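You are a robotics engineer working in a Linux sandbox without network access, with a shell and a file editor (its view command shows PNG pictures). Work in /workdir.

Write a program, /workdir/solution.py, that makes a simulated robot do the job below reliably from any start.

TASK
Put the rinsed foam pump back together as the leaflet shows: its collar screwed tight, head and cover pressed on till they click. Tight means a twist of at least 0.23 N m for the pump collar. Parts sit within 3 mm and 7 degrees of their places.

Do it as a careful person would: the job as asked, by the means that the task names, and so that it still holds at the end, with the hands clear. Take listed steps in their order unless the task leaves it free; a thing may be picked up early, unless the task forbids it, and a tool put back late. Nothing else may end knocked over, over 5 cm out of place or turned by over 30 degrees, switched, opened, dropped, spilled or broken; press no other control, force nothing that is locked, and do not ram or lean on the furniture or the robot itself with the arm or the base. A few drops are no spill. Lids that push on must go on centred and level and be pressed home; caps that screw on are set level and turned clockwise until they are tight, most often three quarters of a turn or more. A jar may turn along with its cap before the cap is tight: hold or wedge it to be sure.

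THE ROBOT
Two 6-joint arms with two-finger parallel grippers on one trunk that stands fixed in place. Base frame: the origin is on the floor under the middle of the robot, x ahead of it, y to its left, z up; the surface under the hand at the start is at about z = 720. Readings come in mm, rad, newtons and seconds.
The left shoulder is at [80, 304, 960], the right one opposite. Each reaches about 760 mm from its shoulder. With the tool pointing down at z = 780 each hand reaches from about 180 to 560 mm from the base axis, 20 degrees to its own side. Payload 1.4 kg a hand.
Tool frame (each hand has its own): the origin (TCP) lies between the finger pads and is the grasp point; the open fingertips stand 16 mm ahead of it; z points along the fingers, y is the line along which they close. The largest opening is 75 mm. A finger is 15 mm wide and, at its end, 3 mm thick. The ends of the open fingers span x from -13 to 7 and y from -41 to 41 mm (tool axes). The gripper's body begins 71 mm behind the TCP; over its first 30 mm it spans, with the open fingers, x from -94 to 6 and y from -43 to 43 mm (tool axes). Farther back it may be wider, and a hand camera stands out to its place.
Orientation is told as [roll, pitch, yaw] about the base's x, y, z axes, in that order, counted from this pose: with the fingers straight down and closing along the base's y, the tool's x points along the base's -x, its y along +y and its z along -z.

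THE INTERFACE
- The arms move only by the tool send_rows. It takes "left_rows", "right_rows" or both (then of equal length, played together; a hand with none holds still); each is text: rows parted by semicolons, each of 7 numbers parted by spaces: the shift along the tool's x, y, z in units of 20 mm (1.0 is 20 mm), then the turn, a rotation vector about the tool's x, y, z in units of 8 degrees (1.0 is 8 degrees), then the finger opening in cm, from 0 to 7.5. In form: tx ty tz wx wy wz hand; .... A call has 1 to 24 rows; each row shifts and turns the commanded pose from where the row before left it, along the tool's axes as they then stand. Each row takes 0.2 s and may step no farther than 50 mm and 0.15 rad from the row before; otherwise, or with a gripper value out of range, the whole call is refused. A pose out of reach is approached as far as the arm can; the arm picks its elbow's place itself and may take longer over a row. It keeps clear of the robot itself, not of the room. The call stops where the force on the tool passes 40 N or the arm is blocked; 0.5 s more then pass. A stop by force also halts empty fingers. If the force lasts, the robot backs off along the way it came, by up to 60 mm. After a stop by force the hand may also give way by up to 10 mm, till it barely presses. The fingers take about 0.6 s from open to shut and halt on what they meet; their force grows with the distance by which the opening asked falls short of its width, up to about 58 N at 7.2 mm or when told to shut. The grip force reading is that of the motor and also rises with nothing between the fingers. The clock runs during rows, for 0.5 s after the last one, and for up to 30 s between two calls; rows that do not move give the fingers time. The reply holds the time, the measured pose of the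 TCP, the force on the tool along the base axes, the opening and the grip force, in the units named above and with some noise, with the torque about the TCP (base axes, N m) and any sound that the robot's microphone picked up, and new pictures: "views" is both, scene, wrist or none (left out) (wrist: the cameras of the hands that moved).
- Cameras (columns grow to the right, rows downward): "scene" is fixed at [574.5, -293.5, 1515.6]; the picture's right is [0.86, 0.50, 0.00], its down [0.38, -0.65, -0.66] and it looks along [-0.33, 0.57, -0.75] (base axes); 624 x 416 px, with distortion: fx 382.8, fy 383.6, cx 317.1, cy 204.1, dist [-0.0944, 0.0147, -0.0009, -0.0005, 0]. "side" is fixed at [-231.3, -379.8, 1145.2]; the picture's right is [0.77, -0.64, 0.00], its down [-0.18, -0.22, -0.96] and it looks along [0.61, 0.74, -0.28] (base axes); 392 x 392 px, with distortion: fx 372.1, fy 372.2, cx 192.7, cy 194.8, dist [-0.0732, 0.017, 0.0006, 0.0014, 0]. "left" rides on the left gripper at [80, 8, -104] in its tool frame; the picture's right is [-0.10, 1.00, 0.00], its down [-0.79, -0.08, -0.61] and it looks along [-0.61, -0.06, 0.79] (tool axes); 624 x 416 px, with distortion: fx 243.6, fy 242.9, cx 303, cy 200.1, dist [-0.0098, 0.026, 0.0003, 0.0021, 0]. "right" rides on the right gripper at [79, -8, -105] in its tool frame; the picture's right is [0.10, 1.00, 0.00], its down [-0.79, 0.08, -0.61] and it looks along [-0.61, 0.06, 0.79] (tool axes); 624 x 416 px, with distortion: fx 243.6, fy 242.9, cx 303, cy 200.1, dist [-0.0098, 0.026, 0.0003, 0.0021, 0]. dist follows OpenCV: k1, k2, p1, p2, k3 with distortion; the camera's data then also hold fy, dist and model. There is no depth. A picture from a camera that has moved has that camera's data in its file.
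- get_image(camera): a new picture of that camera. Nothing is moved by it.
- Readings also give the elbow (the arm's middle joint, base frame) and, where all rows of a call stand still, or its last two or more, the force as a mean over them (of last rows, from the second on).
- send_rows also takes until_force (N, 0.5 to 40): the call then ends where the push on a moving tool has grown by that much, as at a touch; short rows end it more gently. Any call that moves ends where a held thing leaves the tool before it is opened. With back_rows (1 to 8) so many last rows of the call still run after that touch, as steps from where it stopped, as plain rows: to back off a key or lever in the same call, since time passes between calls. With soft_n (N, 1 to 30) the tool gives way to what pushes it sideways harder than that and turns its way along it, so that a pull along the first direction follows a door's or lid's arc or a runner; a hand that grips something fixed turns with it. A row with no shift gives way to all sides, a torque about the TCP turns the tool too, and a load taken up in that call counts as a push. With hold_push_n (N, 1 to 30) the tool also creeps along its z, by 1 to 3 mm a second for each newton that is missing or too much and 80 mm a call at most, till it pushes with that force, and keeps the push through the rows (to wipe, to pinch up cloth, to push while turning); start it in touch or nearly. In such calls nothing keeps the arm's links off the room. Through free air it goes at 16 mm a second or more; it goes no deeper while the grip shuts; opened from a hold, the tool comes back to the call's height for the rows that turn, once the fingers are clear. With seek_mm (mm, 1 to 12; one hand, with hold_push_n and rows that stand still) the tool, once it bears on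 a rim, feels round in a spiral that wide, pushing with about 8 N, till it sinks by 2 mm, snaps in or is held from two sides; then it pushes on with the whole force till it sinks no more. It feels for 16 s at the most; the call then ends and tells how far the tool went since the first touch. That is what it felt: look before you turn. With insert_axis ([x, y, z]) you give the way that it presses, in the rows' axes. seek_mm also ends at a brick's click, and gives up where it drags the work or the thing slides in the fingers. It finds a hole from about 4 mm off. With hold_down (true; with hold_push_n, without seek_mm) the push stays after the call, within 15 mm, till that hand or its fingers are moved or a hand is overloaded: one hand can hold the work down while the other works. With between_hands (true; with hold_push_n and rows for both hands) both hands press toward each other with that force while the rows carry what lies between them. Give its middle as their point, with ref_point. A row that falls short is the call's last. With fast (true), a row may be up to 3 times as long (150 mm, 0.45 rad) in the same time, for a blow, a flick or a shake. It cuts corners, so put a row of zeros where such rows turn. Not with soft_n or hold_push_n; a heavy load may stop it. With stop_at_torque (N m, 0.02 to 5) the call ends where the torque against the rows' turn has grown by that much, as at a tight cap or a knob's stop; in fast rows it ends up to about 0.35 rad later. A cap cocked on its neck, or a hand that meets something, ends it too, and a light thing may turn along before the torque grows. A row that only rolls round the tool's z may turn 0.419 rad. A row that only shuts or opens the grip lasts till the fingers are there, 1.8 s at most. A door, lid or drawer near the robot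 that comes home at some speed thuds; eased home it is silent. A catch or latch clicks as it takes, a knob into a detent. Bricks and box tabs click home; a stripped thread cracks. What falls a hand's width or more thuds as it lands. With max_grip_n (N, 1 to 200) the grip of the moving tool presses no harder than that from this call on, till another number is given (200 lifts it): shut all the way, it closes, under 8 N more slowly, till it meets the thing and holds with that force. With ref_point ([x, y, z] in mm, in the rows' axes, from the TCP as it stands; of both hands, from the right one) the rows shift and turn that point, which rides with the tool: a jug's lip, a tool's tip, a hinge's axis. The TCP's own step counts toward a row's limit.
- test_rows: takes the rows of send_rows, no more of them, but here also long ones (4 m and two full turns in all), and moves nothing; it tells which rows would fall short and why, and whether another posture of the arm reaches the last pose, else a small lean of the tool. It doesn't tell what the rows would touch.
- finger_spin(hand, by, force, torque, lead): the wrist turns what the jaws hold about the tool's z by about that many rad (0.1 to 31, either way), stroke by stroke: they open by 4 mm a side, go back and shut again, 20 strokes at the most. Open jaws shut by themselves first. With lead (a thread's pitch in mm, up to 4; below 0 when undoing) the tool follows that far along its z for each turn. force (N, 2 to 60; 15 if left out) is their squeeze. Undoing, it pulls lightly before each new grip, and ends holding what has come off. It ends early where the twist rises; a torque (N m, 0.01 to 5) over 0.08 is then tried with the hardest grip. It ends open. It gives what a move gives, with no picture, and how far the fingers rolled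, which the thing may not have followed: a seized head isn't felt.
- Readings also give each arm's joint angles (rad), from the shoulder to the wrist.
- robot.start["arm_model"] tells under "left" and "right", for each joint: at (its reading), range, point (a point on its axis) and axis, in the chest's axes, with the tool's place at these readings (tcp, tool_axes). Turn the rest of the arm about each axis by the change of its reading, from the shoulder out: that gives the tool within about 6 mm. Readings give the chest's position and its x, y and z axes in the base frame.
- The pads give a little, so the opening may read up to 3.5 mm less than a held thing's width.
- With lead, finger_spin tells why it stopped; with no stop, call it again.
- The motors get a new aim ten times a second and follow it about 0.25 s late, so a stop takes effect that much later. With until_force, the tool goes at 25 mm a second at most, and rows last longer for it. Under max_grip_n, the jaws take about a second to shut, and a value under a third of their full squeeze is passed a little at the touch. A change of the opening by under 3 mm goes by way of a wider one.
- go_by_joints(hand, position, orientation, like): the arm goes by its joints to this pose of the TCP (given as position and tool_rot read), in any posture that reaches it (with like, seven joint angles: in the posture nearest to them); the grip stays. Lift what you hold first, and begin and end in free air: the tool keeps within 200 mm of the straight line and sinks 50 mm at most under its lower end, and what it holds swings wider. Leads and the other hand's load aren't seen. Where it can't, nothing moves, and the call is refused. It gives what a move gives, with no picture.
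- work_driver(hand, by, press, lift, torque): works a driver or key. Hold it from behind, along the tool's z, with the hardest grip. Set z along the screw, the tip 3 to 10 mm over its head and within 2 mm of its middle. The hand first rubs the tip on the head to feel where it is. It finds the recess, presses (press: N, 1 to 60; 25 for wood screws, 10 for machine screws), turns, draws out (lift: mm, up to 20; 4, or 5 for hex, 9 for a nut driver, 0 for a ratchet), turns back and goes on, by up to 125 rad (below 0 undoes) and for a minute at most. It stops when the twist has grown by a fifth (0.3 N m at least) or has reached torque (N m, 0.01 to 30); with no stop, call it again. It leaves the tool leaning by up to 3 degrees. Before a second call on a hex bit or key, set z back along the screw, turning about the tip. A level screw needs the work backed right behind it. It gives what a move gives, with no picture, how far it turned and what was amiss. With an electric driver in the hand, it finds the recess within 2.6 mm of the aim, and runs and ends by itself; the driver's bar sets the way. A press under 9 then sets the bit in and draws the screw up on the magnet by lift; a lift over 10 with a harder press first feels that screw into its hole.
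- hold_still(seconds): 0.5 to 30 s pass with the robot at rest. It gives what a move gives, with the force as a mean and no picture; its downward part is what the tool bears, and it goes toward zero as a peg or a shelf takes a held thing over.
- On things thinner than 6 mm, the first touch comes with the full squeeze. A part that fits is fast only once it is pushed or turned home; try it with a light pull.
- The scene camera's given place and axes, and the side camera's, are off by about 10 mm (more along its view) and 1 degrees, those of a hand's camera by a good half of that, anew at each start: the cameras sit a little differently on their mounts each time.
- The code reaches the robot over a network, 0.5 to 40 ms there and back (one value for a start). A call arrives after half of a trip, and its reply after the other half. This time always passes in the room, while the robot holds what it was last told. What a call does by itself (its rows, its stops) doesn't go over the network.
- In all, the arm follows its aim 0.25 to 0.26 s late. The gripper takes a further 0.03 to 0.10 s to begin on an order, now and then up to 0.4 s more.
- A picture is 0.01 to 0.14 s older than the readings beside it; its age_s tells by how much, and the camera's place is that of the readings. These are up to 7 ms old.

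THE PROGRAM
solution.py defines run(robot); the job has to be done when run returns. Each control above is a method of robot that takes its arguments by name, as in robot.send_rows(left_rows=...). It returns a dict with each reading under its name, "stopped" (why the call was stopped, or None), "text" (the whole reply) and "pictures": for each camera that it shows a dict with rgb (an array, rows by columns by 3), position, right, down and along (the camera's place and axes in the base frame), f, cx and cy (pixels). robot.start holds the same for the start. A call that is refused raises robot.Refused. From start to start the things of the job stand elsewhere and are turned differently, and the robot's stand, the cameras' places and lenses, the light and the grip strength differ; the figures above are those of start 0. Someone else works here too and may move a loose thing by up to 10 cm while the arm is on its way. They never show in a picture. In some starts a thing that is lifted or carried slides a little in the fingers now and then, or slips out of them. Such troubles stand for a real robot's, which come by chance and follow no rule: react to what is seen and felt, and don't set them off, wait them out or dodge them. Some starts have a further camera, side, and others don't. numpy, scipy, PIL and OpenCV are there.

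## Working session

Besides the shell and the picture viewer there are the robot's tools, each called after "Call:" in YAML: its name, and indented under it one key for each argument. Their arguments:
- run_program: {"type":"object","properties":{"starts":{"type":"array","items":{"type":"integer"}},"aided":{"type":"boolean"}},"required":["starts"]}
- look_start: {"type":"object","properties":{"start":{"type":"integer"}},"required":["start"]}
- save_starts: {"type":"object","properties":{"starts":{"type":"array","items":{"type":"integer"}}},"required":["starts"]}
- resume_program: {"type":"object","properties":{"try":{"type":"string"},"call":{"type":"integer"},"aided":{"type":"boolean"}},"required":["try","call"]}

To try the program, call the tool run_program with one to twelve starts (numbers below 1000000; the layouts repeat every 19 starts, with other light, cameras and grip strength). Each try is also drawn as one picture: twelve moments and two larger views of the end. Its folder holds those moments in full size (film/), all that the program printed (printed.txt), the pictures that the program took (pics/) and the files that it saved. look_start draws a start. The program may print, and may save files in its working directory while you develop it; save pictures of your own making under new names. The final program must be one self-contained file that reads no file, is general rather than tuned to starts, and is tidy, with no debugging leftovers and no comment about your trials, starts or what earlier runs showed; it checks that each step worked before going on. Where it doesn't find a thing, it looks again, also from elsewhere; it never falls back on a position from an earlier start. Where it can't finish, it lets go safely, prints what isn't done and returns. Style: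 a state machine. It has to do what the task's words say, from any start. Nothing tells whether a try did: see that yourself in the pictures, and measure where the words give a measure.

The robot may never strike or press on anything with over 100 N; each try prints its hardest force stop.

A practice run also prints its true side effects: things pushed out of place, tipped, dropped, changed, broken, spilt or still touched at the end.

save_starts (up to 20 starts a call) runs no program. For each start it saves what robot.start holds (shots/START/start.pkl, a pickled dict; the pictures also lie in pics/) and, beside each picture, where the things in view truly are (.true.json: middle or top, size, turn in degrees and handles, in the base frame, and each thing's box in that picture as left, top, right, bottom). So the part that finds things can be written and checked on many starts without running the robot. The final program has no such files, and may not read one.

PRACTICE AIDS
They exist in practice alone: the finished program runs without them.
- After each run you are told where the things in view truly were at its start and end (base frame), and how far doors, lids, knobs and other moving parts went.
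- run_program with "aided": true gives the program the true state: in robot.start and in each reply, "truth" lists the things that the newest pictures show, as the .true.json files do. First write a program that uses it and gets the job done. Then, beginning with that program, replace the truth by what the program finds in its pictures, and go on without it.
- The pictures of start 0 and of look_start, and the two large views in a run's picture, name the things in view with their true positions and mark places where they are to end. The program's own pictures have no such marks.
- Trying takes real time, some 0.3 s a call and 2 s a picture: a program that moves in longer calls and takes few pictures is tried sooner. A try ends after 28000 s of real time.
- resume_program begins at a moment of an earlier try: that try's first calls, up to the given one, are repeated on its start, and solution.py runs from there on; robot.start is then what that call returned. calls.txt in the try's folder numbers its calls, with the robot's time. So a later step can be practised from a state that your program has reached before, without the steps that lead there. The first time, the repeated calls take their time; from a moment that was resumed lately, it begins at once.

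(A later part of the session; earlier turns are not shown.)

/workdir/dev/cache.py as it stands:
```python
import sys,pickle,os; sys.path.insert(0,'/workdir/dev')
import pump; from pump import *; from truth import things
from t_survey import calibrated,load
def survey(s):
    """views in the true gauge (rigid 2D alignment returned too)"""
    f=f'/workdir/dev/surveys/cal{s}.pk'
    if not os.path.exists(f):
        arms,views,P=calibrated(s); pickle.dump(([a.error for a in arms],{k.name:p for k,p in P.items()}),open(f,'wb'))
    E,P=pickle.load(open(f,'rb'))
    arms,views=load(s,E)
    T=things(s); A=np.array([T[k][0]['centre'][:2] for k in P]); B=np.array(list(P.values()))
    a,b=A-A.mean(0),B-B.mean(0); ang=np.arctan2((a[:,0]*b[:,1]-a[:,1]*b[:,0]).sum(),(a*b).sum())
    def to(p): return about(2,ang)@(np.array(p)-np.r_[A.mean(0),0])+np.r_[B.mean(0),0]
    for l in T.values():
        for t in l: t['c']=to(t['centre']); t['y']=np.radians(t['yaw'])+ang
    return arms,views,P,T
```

```bash
cd /workdir; cat dev/src/4_room.py dev/src/5_arm.py
```

```text
# ---------------------------------------------------------------- the room

def block(origin, axes, low, high):
    low, high = np.array(low, float), np.array(high, float)
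    return origin + axes @ (low + high) / 2, axes, (high - low) / 2


class Room:
    """The parts on the table, and named lists of boxes for all else that the arms must keep clear of."""

    def __init__(self, chest):
        self.parts = {}
        self.blocks = {"mount": [block(chest, np.eye(3), (-300, -430, -400), (150, 430, -75))]}

    def distance(self, points, without=()):
        flat = points.reshape(-1, 3)
        nearest = np.full(len(flat), 200.0) if "table" in without else flat[:, 2] - TABLE
        for name, blocks in self.blocks.items():
            for middle, axes, half in blocks if name not in without else ():
                out = np.abs((flat - middle) @ axes) - half
                nearest = np.minimum(nearest, norm(np.maximum(out, 0)) + np.minimum(out.max(1), 0))
        for kind, body in self.parts.items():
            if kind not in without:
                near = norm(flat - body.middle) < 170
                nearest[near] = np.minimum(nearest[near], body.distance(flat[near]))
        return nearest.reshape(points.shape[:-1])

    def in_sight(self, eyes, points, without=()):
        """Whether nothing known stands between eyes and points."""
        way = eyes - points
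        reach = np.minimum(np.arange(12, 200, 5.0), norm(way)[..., None])
        lines = np.broadcast_to(points, way.shape)[..., None, :] + reach[..., None] * unit(way)[..., None, :]
        return self.distance(lines, (*without, "table")).min(-1) > 1

    def behind_holder(self, eye, points):
        hidden = np.zeros(len(points), bool)
        for middle, axes, half in self.blocks.get("holder", ())[2:]:
            start, way = (eye - middle) @ axes, (points - eye) @ axes + 1e-9
            near, far = (-np.sign(way) * half - start) / way, (np.sign(way) * half - start) / way
            hidden |= (near.max(1) < np.minimum(far.min(1), 1)) & (far.min(1) > 0)
        return hidden

    def is_free(self, point, kind):
        """Whether a point is outside all things but the given part, and not in or over an upright one."""
        point = np.r_[point[:2], max(point[2], TABLE + HOLDER_PLATE + 3)]
        inside = [norm(point[:2] - other.middle[:2]) < other.kind.radius + 2
                  for other in self.parts.values() if other.kind is not kind and abs(other.axis[2]) > 0.94]
        return not any(inside) and self.distance(point, (kind, "holder") if kind is PIN else (kind,)) > 0.5

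    def has_room_for(self, body):
        return all(self.is_free(body.at(share * body.kind.height), body.kind) for share in (0.4, 0.6, 0.85))


WORK_AREA = (160, -190), (630, 530)


def around(xy, reach):
    return np.maximum(xy[:2] - reach, WORK_AREA[0]), np.minimum(xy[:2] + reach, WORK_AREA[1])


def spots(views, kind, region):
    """Places on the table where most views show a patch like the part, the likeliest first."""
    (x0, y0), (x1, y1) = region
    xs, ys = np.arange(x0, x1, 3.0), np.arange(y0, y1, 3.0)
    points = grid(xs, ys, [TABLE + min(kind.radius, kind.height / 2) + 3]).reshape(len(xs), len(ys), 3)
    total, weight = 0.0, 0.5
    for view in views:
        pixels = view.project(points)
        seen = sample(view.open, pixels) * np.minimum(1, 300 / norm(points - view.eye)).astype(np.float32) ** 2
        image = sample(view.channel(kind.tint, 1.0), pixels) * seen
        fine, wide = (cv2.GaussianBlur(image, (0, 0), s) / (cv2.GaussianBlur(seen, (0, 0), s) + 1e-3)
                      for s in (kind.radius / 8, 4 + kind.radius / 2.5))
        total, weight = total + seen * np.tanh((fine - wide) / (2 * kind.contrast)), weight + seen
    merit = cv2.GaussianBlur(total / weight, (0, 0), kind.radius / 6)
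    while merit.max() > 0:
        xy = points.reshape(-1, 3)[merit.argmax(), :2]
        merit[norm(points[..., :2] - xy) < 12 + kind.radius / 2] = -1
        yield xy


def other_ways(kind, xy):
    """A part lying or upside down, with the bulk of its outline over xy."""
    heights = np.arange(kind.height)
    areas = np.array([kind.radius_at(h, h) for h in heights]) ** 2
    bulk = areas @ heights / areas.sum() - kind.height / 2
    for slope, level in kind.rests():
        for heading in circle(24) if slope < 2.9 else [] if kind is SPRING else [0.0]:
            axis = np.array([np.sin(slope) * np.cos(heading), np.sin(slope) * np.sin(heading), np.cos(slope)])
            yield Body(kind, np.r_[xy - bulk * axis[:2], TABLE + level], axis)


def nearest_views(views, room, body, count=6):
    ends = np.array([body.at(0), body.middle, body.at(body.kind.height)])
    ends[:, 2] = np.maximum(ends[:, 2], TABLE + 8)
    views = [view for view in views if view.shows(ends).any()]
    if not views:
        return views
    clear = room.in_sight(np.array([view.eye for view in views])[:, None], ends, (body.kind,))
    shown = (clear & [view.shows(ends) for view in views]).sum(1)
    order = np.argsort([norm(view.eye - body.middle) for view in views] - 150 * shown)
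    return [views[k] for k in order[:count] if shown[k]]


def refine(views, body):
    """A rough find, fitted to the views and scored anew."""
    spread = (6, 6, 0.7, 0.0002) if abs(body.axis[2]) > 0.99 else (6, 6, 2.5, 0.15)
    body, = fit(views, [body], [spread], reaches=(3.5, 2.5, 1.5, 1.5))
    return best_shift(views, body, np.zeros((1, 3)))


def standing_ways(room, kind, xy):
    """A part upright at xy: the way it is put ready and, close to the holder, on its plate."""
    by_holder = kind is not PIN and any(norm(np.maximum(np.abs((np.r_[xy, TABLE] - middle) @ axes) - half, 0)) < 12
                                        for middle, axes, half in room.blocks.get("holder", ()))
    return [as_laid_out(kind, xy)] + [standing(kind, xy, HOLDER_PLATE)] * by_holder


def scan(views, room, kind, region):
    """Rough places of a large upright part, the likeliest first."""
    (x0, y0), (x1, y1) = region
    found = []
    for xy in grid(np.arange(x0 + 35, x1 + 35, 70), np.arange(y0 + 35, y1 + 35, 70)):
        near = nearest_views(views, room, standing(kind, xy), 5)
        found.append(best_shift(near, standing(kind, xy), grid(span(36, 4), span(36, 4), [0]), most=30, blur=2.0))
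    return [body.middle[:2] for body in sorted(found, key=lambda body: -body.score)]


def search(views, room, kind, region):
    """The best find of a part in a region of the table, or None."""
    def free(places, count):
        places = (xy for xy in places if room.is_free(np.r_[xy, TABLE + kind.radius], kind))
        return [(xy, nearest_views(views, room, standing(kind, xy))) for xy in islice(places, count)]

    patches, found = free(spots(views, kind, region), 10), []
    shifts = grid(span(18, 2), span(18, 2), [0])
    for xy, near in [] if kind is BARREL else free(scan(views, room, kind, region), 6) if kind in (BOTTLE, COVER) else patches:
        found += filter(room.has_room_for, [best_shift(near, body, shifts) for body in standing_ways(room, kind, xy)])
    if max((body.score for body in found), default=0) < 0.7:
        shifts = grid(span(15, 2.5), span(15, 2.5), [0])
        for xy, near in patches[:4]:
            ways = filter(room.has_room_for, [best_shift(near[:4], body, shifts) for body in other_ways(kind, xy)])
            found += sorted(ways, key=lambda body: -body.score)[:2]
    found = [refine(nearest_views(views, room, body), body) for body in sorted(found, key=lambda b: -b.score)[:4]]
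    best = max(found, key=lambda body: body.score + 0.06 * body.upright, default=None)
    return best if best and best.score > {BOTTLE: 0.35, SPRING: 0.6}.get(kind, 0.5) else None


def outline_of(corners, step):
    """Edge points, tangents and outward ways of a flat polygon."""
    corners = np.array(corners, float)
    found = []
    for a, b in zip(corners, np.roll(corners, -1, 0)):
        along = unit(b - a)
        away = a - corners.mean(0)
        count = max(1, int(norm(b - a) / step))
        found += [(a + f * (b - a), along, unit(away - along * (away @ along))) for f in (np.arange(count) + 0.5) / count]
    return np.array(found).transpose(1, 0, 2)


def best_placing(views, outlines, placings, shifts):
    """Origin and axes at which outlines, each with its tint, fit the views best."""
    best = -np.inf, None, None
    for origin, axes in placings:
        merit = 0
        for edges, tint in outlines:
            placed = edges @ axes.T + np.array([origin, np.zeros(3), np.zeros(3)])[:, None]
            merit = merit + match(views, lambda _: placed, tint, 0.15, shifts, most=40)
        if merit.max() > best[0]:
            best = merit.max(), origin + shifts[merit.argmax()], axes
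    return best[1:]


def find_holder(views, pin):
    """The holder's plate, its rail with the pin in the middle, and the cage at its end."""
    views = sorted(views, key=lambda view: norm(view.eye - pin.middle))[:7]
    outlines = [(outline_of([(-71, -30, 5), (158, -30, 5), (158, 30, 5), (-71, 30, 5)], 10), GREY),
                (outline_of([(91, -22, 84), (149, -22, 84), (149, 22, 84), (91, 22, 84)], 8), GREY)]
    origin = np.r_[pin.middle[:2], TABLE]
    _, axes = best_placing(views, outlines, [(origin, about(2, a)) for a in circle(150)], grid([-2, 2], [-2, 2], [0]))
    _, axes = best_placing(views, outlines, [(origin, axes @ about(2, a)) for a in span(0.04, 0.008)], np.zeros((1, 3)))
    return [block(origin, axes, low, high) for low, high in (
        ((-71, -30, -9), (158, 30, HOLDER_PLATE)), ((-65, -12, 0), (69, 12, HOLDER_RAIL)),
        ((91, -22, 0), (96, 22, 84)), ((144, -22, 0), (149, 22, 84)), ((91, -22, 78), (149, 22, 84)),
        ((91, -22, 0), (149, 22, 12)))]


def find_leaflet(views):
    """The leaflet on its stand, found by the yellow disc on it and then by its edges."""
    slope = about(1, -1.1)
    middle = slope @ [46, -126, 0]
    disc = outline_of(middle + 31 * about(2, circle(30))[:, :, 0] @ slope.T, 20), COLLAR.tint
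    sheet = outline_of(np.array([(0, 210, 0), (0, -210, 0), (120, -210, 0), (120, 210, 0)]) @ slope.T, 12), GREY
    places = [(np.r_[xy, TABLE], np.eye(3)) for xy in grid(np.arange(450, 680, 60), np.arange(0, 420, 60))]
    origin, _ = best_placing(views, [disc], places, grid(span(30, 4), span(30, 4), [0]))
    places = [(origin + middle - about(2, a) @ middle, about(2, a)) for a in span(0.15, 0.015)]
    origin, axes = best_placing(views, [disc, sheet], places, grid(span(8, 2), span(8, 2), [0]))
    return [block(origin, axes @ slope, (-5, -214, -150), (302, 214, 4))]


def find_housings(views, rightmost):
    """The row of tall filter housings on the right, and all that stands beyond it."""
    region = (180, -330), (600, min(-90, rightmost - 40))
    shifts = grid(span(18, 2), span(18, 2), [0])
    found = [best_shift(views, standing(HOUSING, xy), shifts) for xy in islice(spots(views, HOUSING, region), 10)]
    best = max(found, key=lambda body: body.score + 0.002 * body.middle[1])
    edge = best.middle[1] + HOUSING.radius + 6
    return [block(np.zeros(3), np.eye(3), (150, -900, 0), (best.middle[0] + 230, edge, TABLE + HOUSING.height + 4)),
            block(np.zeros(3), np.eye(3), (480, -900, 0), (900, edge - 90, 1100))]


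def find_wall(views):
    """The wall on the left, found by the dark gap along the table's edge."""
    ys = np.arange(380, 640, 2.0)
    points = grid(ys, np.arange(240, 460, 8.0), [TABLE])[:, [1, 0, 2]].reshape(len(ys), -1, 3)
    total, weight = 0.0, 1e-3
    for view in views:
        pixels = view.project(points)
        seen = sample(view.open, pixels) * (300 / norm(points - view.eye)) ** 4
        total, weight = total + seen * sample(view.channel(GREY), pixels), weight + seen
    light = total / weight
    dip = np.median(np.minimum(light[:-16], light[16:]) - light[8:-8], 1)
    return [block(np.zeros(3), np.eye(3), (0, ys[8 + dip.argmax()] - 3, 0), (900, 900, 1500))]


# ---------------------------------------------------------------- the arms

class Link:
    """The robot and its latest reply."""

    def __init__(self, robot):
        self.robot, self.reply, self.snaps = robot, robot.start, 0

    def send(self, **arguments):
        try:
            self.reply = self.robot.send_rows(**arguments)
        except self.robot.Refused as refusal:
            raise Setback(f"a motion was refused: {refusal}") from None
        self.snaps += any(line.startswith("heard") and ("snap" in line or "click" in line)
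                          for line in self.reply["text"].splitlines())

    def look(self, *arms):
        self.send(views="wrist", **{arm.name + "_rows": arm.row(np.zeros(3), np.zeros(3)) for arm in arms})
        return [View(self.reply["pictures"][arm.name], arm) for arm in arms]


class Arm:
    """One arm: its readings, its calibration, what it holds (in tool axes) and its motions."""

    def __init__(self, link, room, name):
        self.link, self.room, self.name = link, room, name
        self.side = 1 if name == "left" else -1
        self.base = np.array(link.reply["chest position"]) + [60, 300 * self.side, 0]
        self.other, self.load, self.barred = None, [], []
        self.error = np.zeros(15)
        self.opening = min(75.0, self.gap)
        picture = link.reply["pictures"][name]
        tcp, rot = self.reading()
        axes = np.array([picture["right"], picture["down"], picture["along"]]).T
        self.eye, self.eye_axes = find_mount(picture, rot.T @ (picture["position"] - tcp), rot.T @ axes,
                                             self.side, self.gap)

    def read(self, what):
        return np.array(self.link.reply[self.name + "_" + what], float)

    @property
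    def gap(self):
        return max(float(self.read("finger_gap")), 0.0)

    def reading(self):
        return self.read("position"), Rotation.from_euler("xyz", self.read("tool_rot")).as_matrix() @ DOWN

    def joints(self):
        return inverse(self.base, *self.reading())

    def true_pose(self, q, error=None):
        error = self.error if error is None else error
        tcp, rot, _ = forward(self.base, q + joint_error(error, q))
        return tcp + error[9:12] + rot @ error[12:], rot

    def pose(self):
        return self.true_pose(self.joints())

    def solve(self, tcp, rot):
        """The joint readings at which the tool truly has this pose."""
        q = inverse(self.base, tcp - self.error[9:12] - rot @ self.error[12:], rot)
        return q - joint_error(self.error, q - joint_error(self.error, q))

    def held(self):
        return [body.moved(*self.pose()) for body in self.load]

    def take(self, bodies):
        tcp, rot = self.pose()
        self.load = [body.moved(-rot.T @ tcp, rot.T) for body in bodies]

    def outline(self):
        """The arm as it stands, in groups of balls whose convex hulls cover it."""
        q = self.joints()
        links = link_balls(forward(self.base, q + joint_error(self.error, q))[2])
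        return [carried(balls, *self.pose()) for balls in hand_balls(self.gap)] + [links[2:8], links[7:]]

    def balls(self, q, gap=None, load=()):
        """The arm at some joints, as balls with the margin that each piece needs."""
        finger, thumb, palm, camera = hand_balls(self.gap if gap is None else gap)
        hand = np.vstack([finger, thumb, palm + [0, 0, 0, 4], camera + [0, 0, 0, 5]] + [body.balls() for body in load])
        links = link_balls(forward(self.base, q + joint_error(self.error, q))[2]) + [0, 0, 0, 8]
        return np.concatenate([links[..., 2:, :], carried(hand, *self.true_pose(q))], -2)

    def clearance(self, q, gap=None, load=(), without=(), beside=None):
        """The room left round the arm at each row of joints, and to the balls beside, if given."""
        free = np.full(len(q), -100.0)
        good = joint_room(q) > 0.03
        for barred in self.barred:
            good &= np.abs(q - barred).max(1) > 0.15
        if good.any():
            balls = self.balls(q[good], gap, load)
            space = self.room.distance(balls[..., :3], without)
            if beside is not None:
                apart = (cdist(balls[..., :3].reshape(-1, 3), beside[:, :3]) - beside[:, 3]).min(1)
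                space = np.minimum(space, apart.reshape(space.shape))
            free[good] = (space - balls[..., 3]).min(1)
        return free

    def row(self, shift, rotation):
        return " ".join(f"{v:.4f}" for v in (*shift / 20, *np.degrees(rotation) / 8, self.opening / 10))

    def play(self, tcps, rots, **options):
        """Runs through read poses. False where a stop that the options asked for ended it early."""
        tcp, rot = self.reading()
        rows = []
        for next_tcp, next_rot in zip(tcps, rots):
            rows.append(self.row(rot.T @ (next_tcp - tcp), turn_vector(rot.T @ next_rot)))
            tcp, rot = next_tcp, next_rot
        for first in range(0, len(rows), 24):
            self.link.send(**{self.name + "_rows": ";".join(rows[first:first + 24])}, **options)
            if self.load and not self.holds():
                raise Setback(f"the {self.load[0].kind.name} left the fingers")
            if "out of reach" in self.link.reply["text"]:
                self.barred.append(inverse(self.base, tcp, rot))
                raise Setback(f"the {self.name} arm could not get there")
            if self.link.reply["stopped"]:
                if "until_force" in options or "stop_at_torque" in options:
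                    return False
                raise Setback(self.link.reply["stopped"])
        return True

    def holds(self):
        return self.gap > max(0.6 * self.load[0].kind.width - 3, 0.8)

    @staticmethod
    def eased(steps):
        share = np.linspace(0, 1, 2 + int(1.5 * steps))[1:, None]
        return share * share * (3 - 2 * share)

    def line(self, tcp, rot=None, step=20, **options):
        """Goes straight to a pose. Each call also makes up for what the last one fell short."""
        q = self.solve(tcp, self.pose()[1] if rot is None else rot)
        if joint_room(q) < -0.05:
            raise Setback(f"a pose is out of the {self.name} arm's reach")
        (start, start_rot), (end, end_rot, _) = self.reading(), forward(self.base, q)
        rotation = turn_vector(start_rot.T @ end_rot)
        share = self.eased(max(norm(end - start) / step, norm(rotation) / min(0.13, step / 100)))
        return self.play(start + share * (end - start), start_rot @ turn(share * rotation), **options)

    def settle(self, tcp, rot, within=0.5):
        for _ in range(6):
            if norm(self.pose()[0] - tcp) < within:
                break
            self.line(tcp, rot, step=6)

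    def swing(self, goal):
        """Goes to some joints with all of them turning evenly."""
        start = self.joints()
        tcps, rots, _ = forward(self.base, start + np.linspace(0, 1, 21)[:, None] * (goal - start))
        turns = norm(turn_vector(rots[1:] @ rots[:-1].transpose(0, 2, 1)))
        steps = 20 * max(norm(np.diff(tcps, axis=0)).max() / (25 if self.load else 40), turns.max() / 0.14)
        self.play(*forward(self.base, start + self.eased(steps) * (goal - start))[:2])

    def travel(self, tcp, rot):
        """Goes to a pose by the shortest of several ways that keeps clear of everything."""
        start, goal = self.joints(), self.solve(tcp, rot)
        if np.abs(goal - start).max() < 0.004:
            return
        beside = self.other.balls(self.other.joints(), load=self.other.load)
        ends = np.array([start, goal])
        end_free, end_tcps = self.clearance(ends, None, self.load, (), beside), self.true_pose(ends)[0]

        def cost(a, b):
            way = a + np.linspace(0, 1, 3 + int(np.abs(b - a).max() / 0.05))[:, None] * (b - a)
            tcps = self.true_pose(way)[0]
            wanted = np.minimum(20, (end_free + 0.3 * norm(tcps[:, None] - end_tcps)).min(1) - 1)
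            free = self.clearance(way, None, self.load, (), beside)
            return np.abs(b - a).max() + 0.15 + 0.4 * max((wanted - free).max(), 0), (free - np.minimum(wanted, 0)).min()

        firsts, lasts = self.ways_out(start), self.ways_out(goal)
        heads, tails = [cost(start, q) for q in firsts], [cost(q, goal) for q in lasts]
        routes = []
        for (first, head), (last, tail) in product(zip(firsts, heads), zip(lasts, tails)):
            legs = np.array([head, cost(first, last), tail])
            if legs[:, 1].min() > -1:
                routes.append((legs[:, 0].sum(), first, last))
        if not routes:
            self.barred.append(goal)
            raise Setback(f"the {self.name} arm has no clear way")
        for q in (*min(routes, key=lambda route: route[0])[1:], goal):
            if q is not start and np.abs(q - self.joints()).max() > (0.02 if q is not goal else 0.004):
                self.swing(q)

    def ways_out(self, q):
        """Joints to pass on leaving q: q itself, above it, behind it, and drawn in toward the shoulder."""
        tcp, rot = self.true_pose(q)
        drawn_in = np.array([q[0], -0.15, 0.15, 0.0, 0.0, q[5]])
        back = self.solve(np.array([tcp + 60 * UP, tcp + 140 * UP, tcp - 90 * rot[:, 2] + 30 * UP]), np.array([rot] * 3))
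        return [q, *back[joint_room(back) > 0.03], (q + drawn_in) / 2, drawn_in]

    def park(self):
        self.travel(self.base + [200, 20 * self.side, 40], facing(0.1 * self.side))

    def grip(self, opening, squeeze=None):
        self.opening = float(np.clip(opening, 0, 75))
        options = {"max_grip_n": squeeze} if squeeze else {}
        self.link.send(**{self.name + "_rows": self.row(np.zeros(3), np.zeros(3))}, **options)
```

```bash
cd /workdir; cat dev/src/6_plans.py; cat dev/t_plan.py
```

```text
# ---------------------------------------------------------------- planning

PINCH_DEPTH = 10.0
APPROACH = 45.0
CAMERA_PITCH = 0.658
LEANS = np.array([0, 0.15, -0.15, 0.3, -0.3, 0.45, -0.45, 0.6])
STEEP_LEANS = np.outer([0.6, 0.75, 0.9, 1.05, 1.2, 1.4], [1, -1]).ravel()


def opening_for(kind):
    return min(kind.width + (26 if kind in (HEAD, BARREL) else 18), 75)


def ease(arm, tcps, rots, gap, load=(), without=(), beside=None):
    """How freely an arm can take each series of poses (last axis): up to 2, and -inf where it cannot."""
    q = arm.solve(tcps, np.broadcast_to(rots, tcps.shape + (3,)))
    merit = np.minimum(joint_room(q).min(-1), 0.45) / 0.45
    able = merit > 0.12
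    if able.any():
        flat = q[able].reshape(-1, 6)
        free = arm.clearance(flat, gap, load, (*without, "table"), beside).reshape(-1, q.shape[-2]).min(1)
        balls = arm.balls(flat, gap)
        high = (balls[..., 2] - balls[..., 3] - TABLE).reshape(len(free), -1).min(1)
        merit[able] += np.where((free > 0) & (high > 0), np.sqrt(np.clip(free, 0, 20) / 20), -np.inf)
    return np.where(able, merit, -np.inf)


def pinch_point(body, rot):
    """The TCP for holding a part with these tool axes, raised where the fingertips would touch the table."""
    tcp = body.at(body.kind.pinch) - PINCH_DEPTH * rot[..., 2]
    tips = carried(np.vstack(hand_balls(opening_for(body.kind))[:2]), tcp, rot)
    return tcp + UP * np.maximum(TABLE + 1.2 - (tips[..., 2] - tips[..., 3]).min(-1), 0)[..., None]


def way_out(room, body):
    """The sideways shift, mostly none, after which a part can be lifted straight up."""
    sideways = [np.zeros(3)] + [length * unit(way * [1, 1, 0]) + 3 * UP for length in (30, 55, 80)
                                for way in (body.axis, *about(2, circle(12))[:, :, 0])]
    balls = body.balls()[:, :3]
    now = room.distance(balls, (body.kind, "table")).min()
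    for shift in sideways:
        steps = np.vstack([np.linspace(0.2, 1, 5)[:, None] * shift, shift + np.arange(6, 100, 6)[:, None] * UP])
        if room.distance(balls + steps[:, None], (body.kind, "table")).min() > min(now, 2) - 1.5 * shift.any() - 0.01:
            return shift
    return sideways[0]


@dataclass
class Grip:
    arm: Arm
    body: Body
    rot: np.ndarray
    lean: float
    merit: float

    def load(self):
        return self.body.moved(-self.rot.T @ pinch_point(self.body, self.rot), self.rot.T)


def grips(arm, body, nozzle=None):
    """The best grip on a part for each lean of the fingers against its axis."""
    kind = body.kind
    heading, lean = grid(circle(36), LEANS if body.upright else np.r_[STEEP_LEANS, np.pi - LEANS]).T
    rot = frame(body.axis) @ facing(heading, lean)
    keep = (np.abs(rot[:, 2, 1]) < 0.2) & (rot[:, 2, 2] < -0.3)
    if nozzle is not None:
        keep &= np.abs(rot[:, :, 1] @ nozzle) < 0.6
    rot, lean = rot[keep], lean[keep]
    tcp = pinch_point(body, rot)
    shut = carried(np.vstack(hand_balls(kind.width + 1.5)), tcp, rot)
    out = way_out(arm.room, body)
    offsets = np.stack([0 * tcp, -APPROACH / 2 * rot[:, :, 2], -APPROACH * rot[:, :, 2], 0 * tcp + out,
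                        0 * tcp + out + 50 * UP], 1)
    merit = ease(arm, tcp[:, None] + offsets, rot[:, None], opening_for(kind), without=(kind,))
    merit -= 2 * np.abs(rot[:, 2, 1]) + 0.5 * (1 + rot[:, 2, 2])
    merit[(body.distance(shut[..., :3]) - shut[..., 3]).min(1) < 0] = -np.inf
    best = [np.nonzero(lean == value)[0][merit[lean == value].argmax()] for value in np.unique(lean)]
    return [Grip(arm, body, rot[k], lean[k], merit[k]) for k in best if merit[k] > -np.inf]


def placings(arm, load, goal, rise):
    """Merits, TCPs and tool axes for bringing a held part down to goal from rise above it.

    Where the opened fingers would meet what is below, the poses end that much higher.
    """
    rot = turn(circle(36)[:, None] * goal.axis) @ frame(goal.axis) @ frame(load.axis).T
    tcp = goal.middle - rot @ load.middle
    gap, without = load.kind.width + 8, (load.kind,)
    fingers = carried(np.vstack(hand_balls(gap)[:2]), tcp[0], rot[0])
    if goal.upright:
        lifts = np.arange(0, 60, 0.5)
        free = (arm.room.distance(fingers[:, :3] + lifts[:, None, None] * UP, without) - fingers[:, 3]).min(1)
        tcp = tcp + UP * (lifts[free < 1.5].max(initial=-0.5) + 0.5) * (goal.at(0)[2] > TABLE + 10)
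    offsets = np.array([4, 25, max(rise - tcp[0, 2] + (goal.middle - rot[0] @ load.middle)[2], 50)])[:, None] * UP
    return ease(arm, tcp[:, None] + offsets, rot[:, None], gap, without=without), tcp, rot


def best_grip(arms, bodies, goals, rise, nozzle=None):
    """The best grip that leads to one of the goals (pairs of merit and Body), and that goal."""
    best = -np.inf, None, None
    for arm, body in product(arms, bodies):
        for grip in grips(arm, body, nozzle):
            merit = grip.merit - 1.5 * abs(np.sin(grip.lean)) * body.upright - 0.5 * (arm.side < 0)
            for worth, goal in goals:
                if merit + worth + 2 > best[0]:
                    total = merit + worth + placings(arm, grip.load(), goal, rise)[0].max()
                    best = max(best, (total, grip, goal), key=lambda option: option[0])
    return best[1:]


def free_spots(room, kind, near, count=3):
    """Merits and places where a part would stand well clear of other things and close to near."""
    xy = grid(np.arange(280, 440, 10), np.arange(-40, 260, 10))
    merit = spot_merit(room, kind, near, xy)
    found = []
    for _ in range(count):
        found.append((merit.max(), xy[merit.argmax()]))
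        merit[norm(xy - found[-1][1]) < 50] = -np.inf
    return found


def spot_merit(room, kind, near, xy):
    points = np.c_[xy, np.full(len(xy), TABLE + 15)]
    free = room.distance(points, (kind, "table")) - kind.radius
    return np.minimum(free, 55) / 30 - 3 * (free < 12) - (norm(xy - near) / 110) ** 2


def viewpoints(arm, target, rises, distances, without=()):
    """Merits, TCPs, tool axes and sight lines of poses from which the camera sees target beside the fingers."""
    heading, rise, distance, below, aside = grid(circle(24), rises, distances, (0.15, 0.4), (-0.5, 0, 0.5)).T
    sight = np.c_[np.cos(rise) * np.cos(heading), np.cos(rise) * np.sin(heading), -np.sin(rise)]
    eye = target - distance[:, None] * sight
    rot = facing(heading + aside, np.pi / 2 - rise + below - CAMERA_PITCH)
    tcp = eye - rot @ arm.eye
    merit = ease(arm, tcp[:, None], rot[:, None], 75.0) - distance / 120 - 0.2 * np.abs(aside)
    keep = merit > -np.inf
    keep[keep] = arm.clearance(arm.solve(tcp[keep], rot[keep]), 75.0) > 12
    keep[keep] = arm.room.in_sight(eye[keep], target, without)
    return merit[keep], tcp[keep], rot[keep], sight[keep]


def plan_insertion(arm, goal, rise, mouth):
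    """The inserting hand's last pose, and a pose for the other hand that watches from the side."""
    merits, tcps, rots = placings(arm, arm.load[0], goal, rise)
    view_merits, view_tcps, view_rots, sights = viewpoints(arm.other, mouth, (0.2, 0.4), (150, 180, 215), SEAT)
    view_joints = arm.other.solve(view_tcps, view_rots)
    top = goal.middle[2] + rise - (rots[0] @ arm.load[0].middle)[2]
    best = -np.inf, None, None
    for k in np.argsort(-merits)[:16:2]:
        if merits[k] == -np.inf or not len(sights):
            break
        path = np.linspace(tcps[k], np.r_[tcps[k, :2], max(top, tcps[k, 2] + 50)], 3)
        beside = arm.balls(arm.solve(path, np.array([rots[k]] * 3)), arm.gap + 12, arm.load).reshape(-1, 4)
        own_sight = unit((mouth - tcps[k] - rots[k] @ arm.eye) * [1, 1, 0])
        across = np.abs(np.cross(own_sight, unit(sights * [1, 1, 0]))[:, 2])
        merit = merits[k] + view_merits + 3 * np.minimum(across, 0.92)
        chosen = np.argsort(-merit)[:60]
        free = arm.other.clearance(view_joints[chosen], 75.0, without=(*SEAT, "table"), beside=beside)
        merit = np.where(free > 14, merit[chosen] + np.minimum(free, 35) / 25, -np.inf)
        if merit.max() > best[0]:
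            v = chosen[merit.argmax()]
            best = merit.max(), (tcps[k], rots[k]), (view_tcps[v], view_rots[v])
    if best[1] is None:
        raise Setback(f"the {goal.kind.name} cannot be brought to the pump in this grip")
    return best[1:]


def collar_poses(xy, yaws, lift=0.0):
    rot = facing(yaws)
    return np.r_[xy[:2], TABLE + SEAT[COLLAR] + 3 + COLLAR.pinch + lift] - PINCH_DEPTH * rot[..., 2], rot


def stroke_range(arm, xy):
    """The widest run of yaws through which a hand can turn the collar, from the highest down."""
    yaws = np.arctan2(*(xy - arm.base[:2])[::-1]) - span(2.4, 0.07)
    tcp, rot = collar_poses(xy, yaws)
    able = ease(arm, tcp[:, None] + np.array([0 * UP, 45 * UP]), rot[:, None], 75.0, without=SEAT) > 0.9
    runs = np.split(np.arange(len(yaws)), np.nonzero(np.diff(able))[0] + 1)
    return yaws[max(runs, key=lambda run: able[run].sum())] if able.any() else yaws[:0]


HOLD_HEIGHT, HOLD_APPROACH, HOLD_TURN = 45.0, 60.0, 0.7


def plan_hold(turner, xy):
    """Lift, the turning hand's first yaw, and the tool axes with which the other hand holds the lifted bottle."""
    holder, best = turner.other, (-np.inf, None)
    heading, lean = grid(circle(36), (1.3, 1.4, 1.5)).T
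    rots = facing(heading, lean)
    for lift in (60, 90, 120, 150, 180):
        tcps = np.r_[xy, TABLE + lift + HOLD_HEIGHT] - np.array([4, HOLD_APPROACH])[:, None] * rots[:, None, :, 2]
        merits = ease(holder, tcps, rots[:, None], 75.0, without=PUMP_BELOW_MESH) - lift / 150
        for k, offset in product(np.argsort(-merits)[:6], (-0.6, -0.3, 0, 0.3, 0.6)):
            yaws = heading[k] + offset + np.array([HOLD_TURN, 0, -HOLD_TURN]) / 2
            tcp, rot = collar_poses(xy, yaws, lift)
            beside = holder.balls(holder.solve(tcps[k, 0], rots[k]), 75.0)
            free = turner.clearance(turner.solve(tcp, rot), 62.0, without=PUMP_BELOW_MESH, beside=beside).min()
            merit = merits[k] + ease(turner, tcp[None], rot[None], 62.0, without=PUMP_BELOW_MESH)[0] + min(free, 40) / 20
            if free > 10 and merit > best[0]:
                best = merit, (lift, yaws[0], rots[k])
    return best


from cache import *; import time
np.set_printoptions(suppress=True,linewidth=220,precision=1)
class Fake:
    class Refused(Exception): pass
    def __init__(s,start): s.start=start; s.r=dict(start); s.n=0
    def send_rows(s,views=None,**kw):
        s.n+=1; s.r=r=dict(s.r); r['text']=''; r['stopped']=None
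        for h in ('left','right'):
            if h+'_rows' in kw:
                p=np.array(r[h+'_position'],float); R=Rotation.from_euler('xyz',r[h+'_tool_rot']).as_matrix()@DOWN
                for row in kw[h+'_rows'].split(';'):
                    v=np.array(row.split(),float); assert norm(v[:3])<2.5 and norm(v[3:6])*8<np.degrees(0.15),v
                    p=p+R@v[:3]*20; R=R@turn(np.radians(8*v[3:6])); r[h+'_finger_gap']=max(v[6]*10,s.w.get(h,0))
                r[h+'_position']=p; r[h+'_tool_rot']=Rotation.from_matrix(R@DOWN).as_euler('xyz')
        return r
def plan(s):
    S=pickle.load(open(f'surveys/{s}.pkl','rb')); E,P=pickle.load(open(f'surveys/cal{s}.pk','rb')); blocks,parts=pickle.load(open(f'surveys/map{s}.pk','rb'))
    rb=Fake(S[0]); rb.w={}; job=Job(rb); room=job.room; room.blocks=blocks
    for a,e in zip(job.arms,E): a.error=e
    room.parts={k:Body(k,*parts[k.name]) for k in SEAT}
    if s==14: _,_,_,T=survey(s); room.parts[SPRING]=Body(SPRING,T['spring'][0]['c'],UP)
    def pick(grip):
        arm=grip.arm; job.make_way(arm); arm.grip(opening_for(grip.body.kind)); tcp=pinch_point(grip.body,grip.rot)
        arm.travel(tcp-APPROACH*grip.rot[:,2],grip.rot); arm.line(tcp,grip.rot); out=way_out(room,grip.body); rb.w[arm.name]=grip.body.kind.width; arm.grip(0)
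        room.parts.pop(grip.body.kind); arm.take([grip.body]); arm.line(tcp+out+50*UP,grip.rot)
        o.append('%s:%s%.2f/%.1f%s'%(grip.body.kind.name[:3],arm.name[0],grip.lean,grip.merit,' out%s'%out.round() if out.any() else ''))
    job.pick=pick; o=[]; t=time.time()
    for kind in SEAT:
      try:
        if kind is BOTTLE and job.stands_well(room.parts[BOTTLE]): job.pump=[BOTTLE]; o.append('stay%s'%job.spot.round()); continue
        nxt=job.fetch(); arm=job.hand
        if nxt==job.put_down:
            m,tcps,rots=placings(arm,arm.load[0],job.goal,60); arm.travel(tcps[m.argmax()]+50*UP,rots[m.argmax()]); room.parts[kind]=job.goal; o.append('PUT%s'%job.goal.middle[:2])
        else:
            joint=JOINTS[kind]; seat=ON_THREAD-1 if kind is COLLAR else SEAT[kind]
            (last,rot),watch=plan_insertion(arm,standing(kind,job.spot,seat),joint.levels[0]+15-seat,np.r_[job.spot,TABLE+joint.mouth])
            foot=(last+rot@arm.load[0].at(0))[2]-TABLE; arm.travel(last+(joint.levels[0]+15-foot)*UP,rot); arm.other.grip(75); arm.other.travel(*watch)
            eye=watch[0]+watch[1]@arm.other.eye; own=last+rot@arm.eye; c=np.r_[job.spot,0]
            o.append('(f%d d%d a%d)'%(foot-seat,norm((eye-c)[:2]),np.degrees(angle_between((eye-c)*[1,1,0],(own-c)*[1,1,0]))))
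            arm.line(last+45*UP,rot)
        arm.load=[]; rb.w={}; arm.grip(30); job.pump.append(kind); job.put_pump(job.spot)
        if kind is COLLAR:
            y=stroke_range(job.arms[0],job.spot); m,p=plan_hold(job.arms[0],job.spot); o.append('[turn %.1f hold %s]'%(y[0]-y[-1],p and (p[0],round(m,1)))); job.run_down=True
      except Setback as e:
        o.append('!!%s'%e); room.parts.pop(kind,None); job.pump.append(kind); job.put_pump(job.spot)
        for a in job.arms: a.load=[]
    print(s,' '.join(o),'t%.0f'%(time.time()-t),flush=True)
if __name__=='__main__':
  for s in map(int,sys.argv[1:]): plan(s)
```

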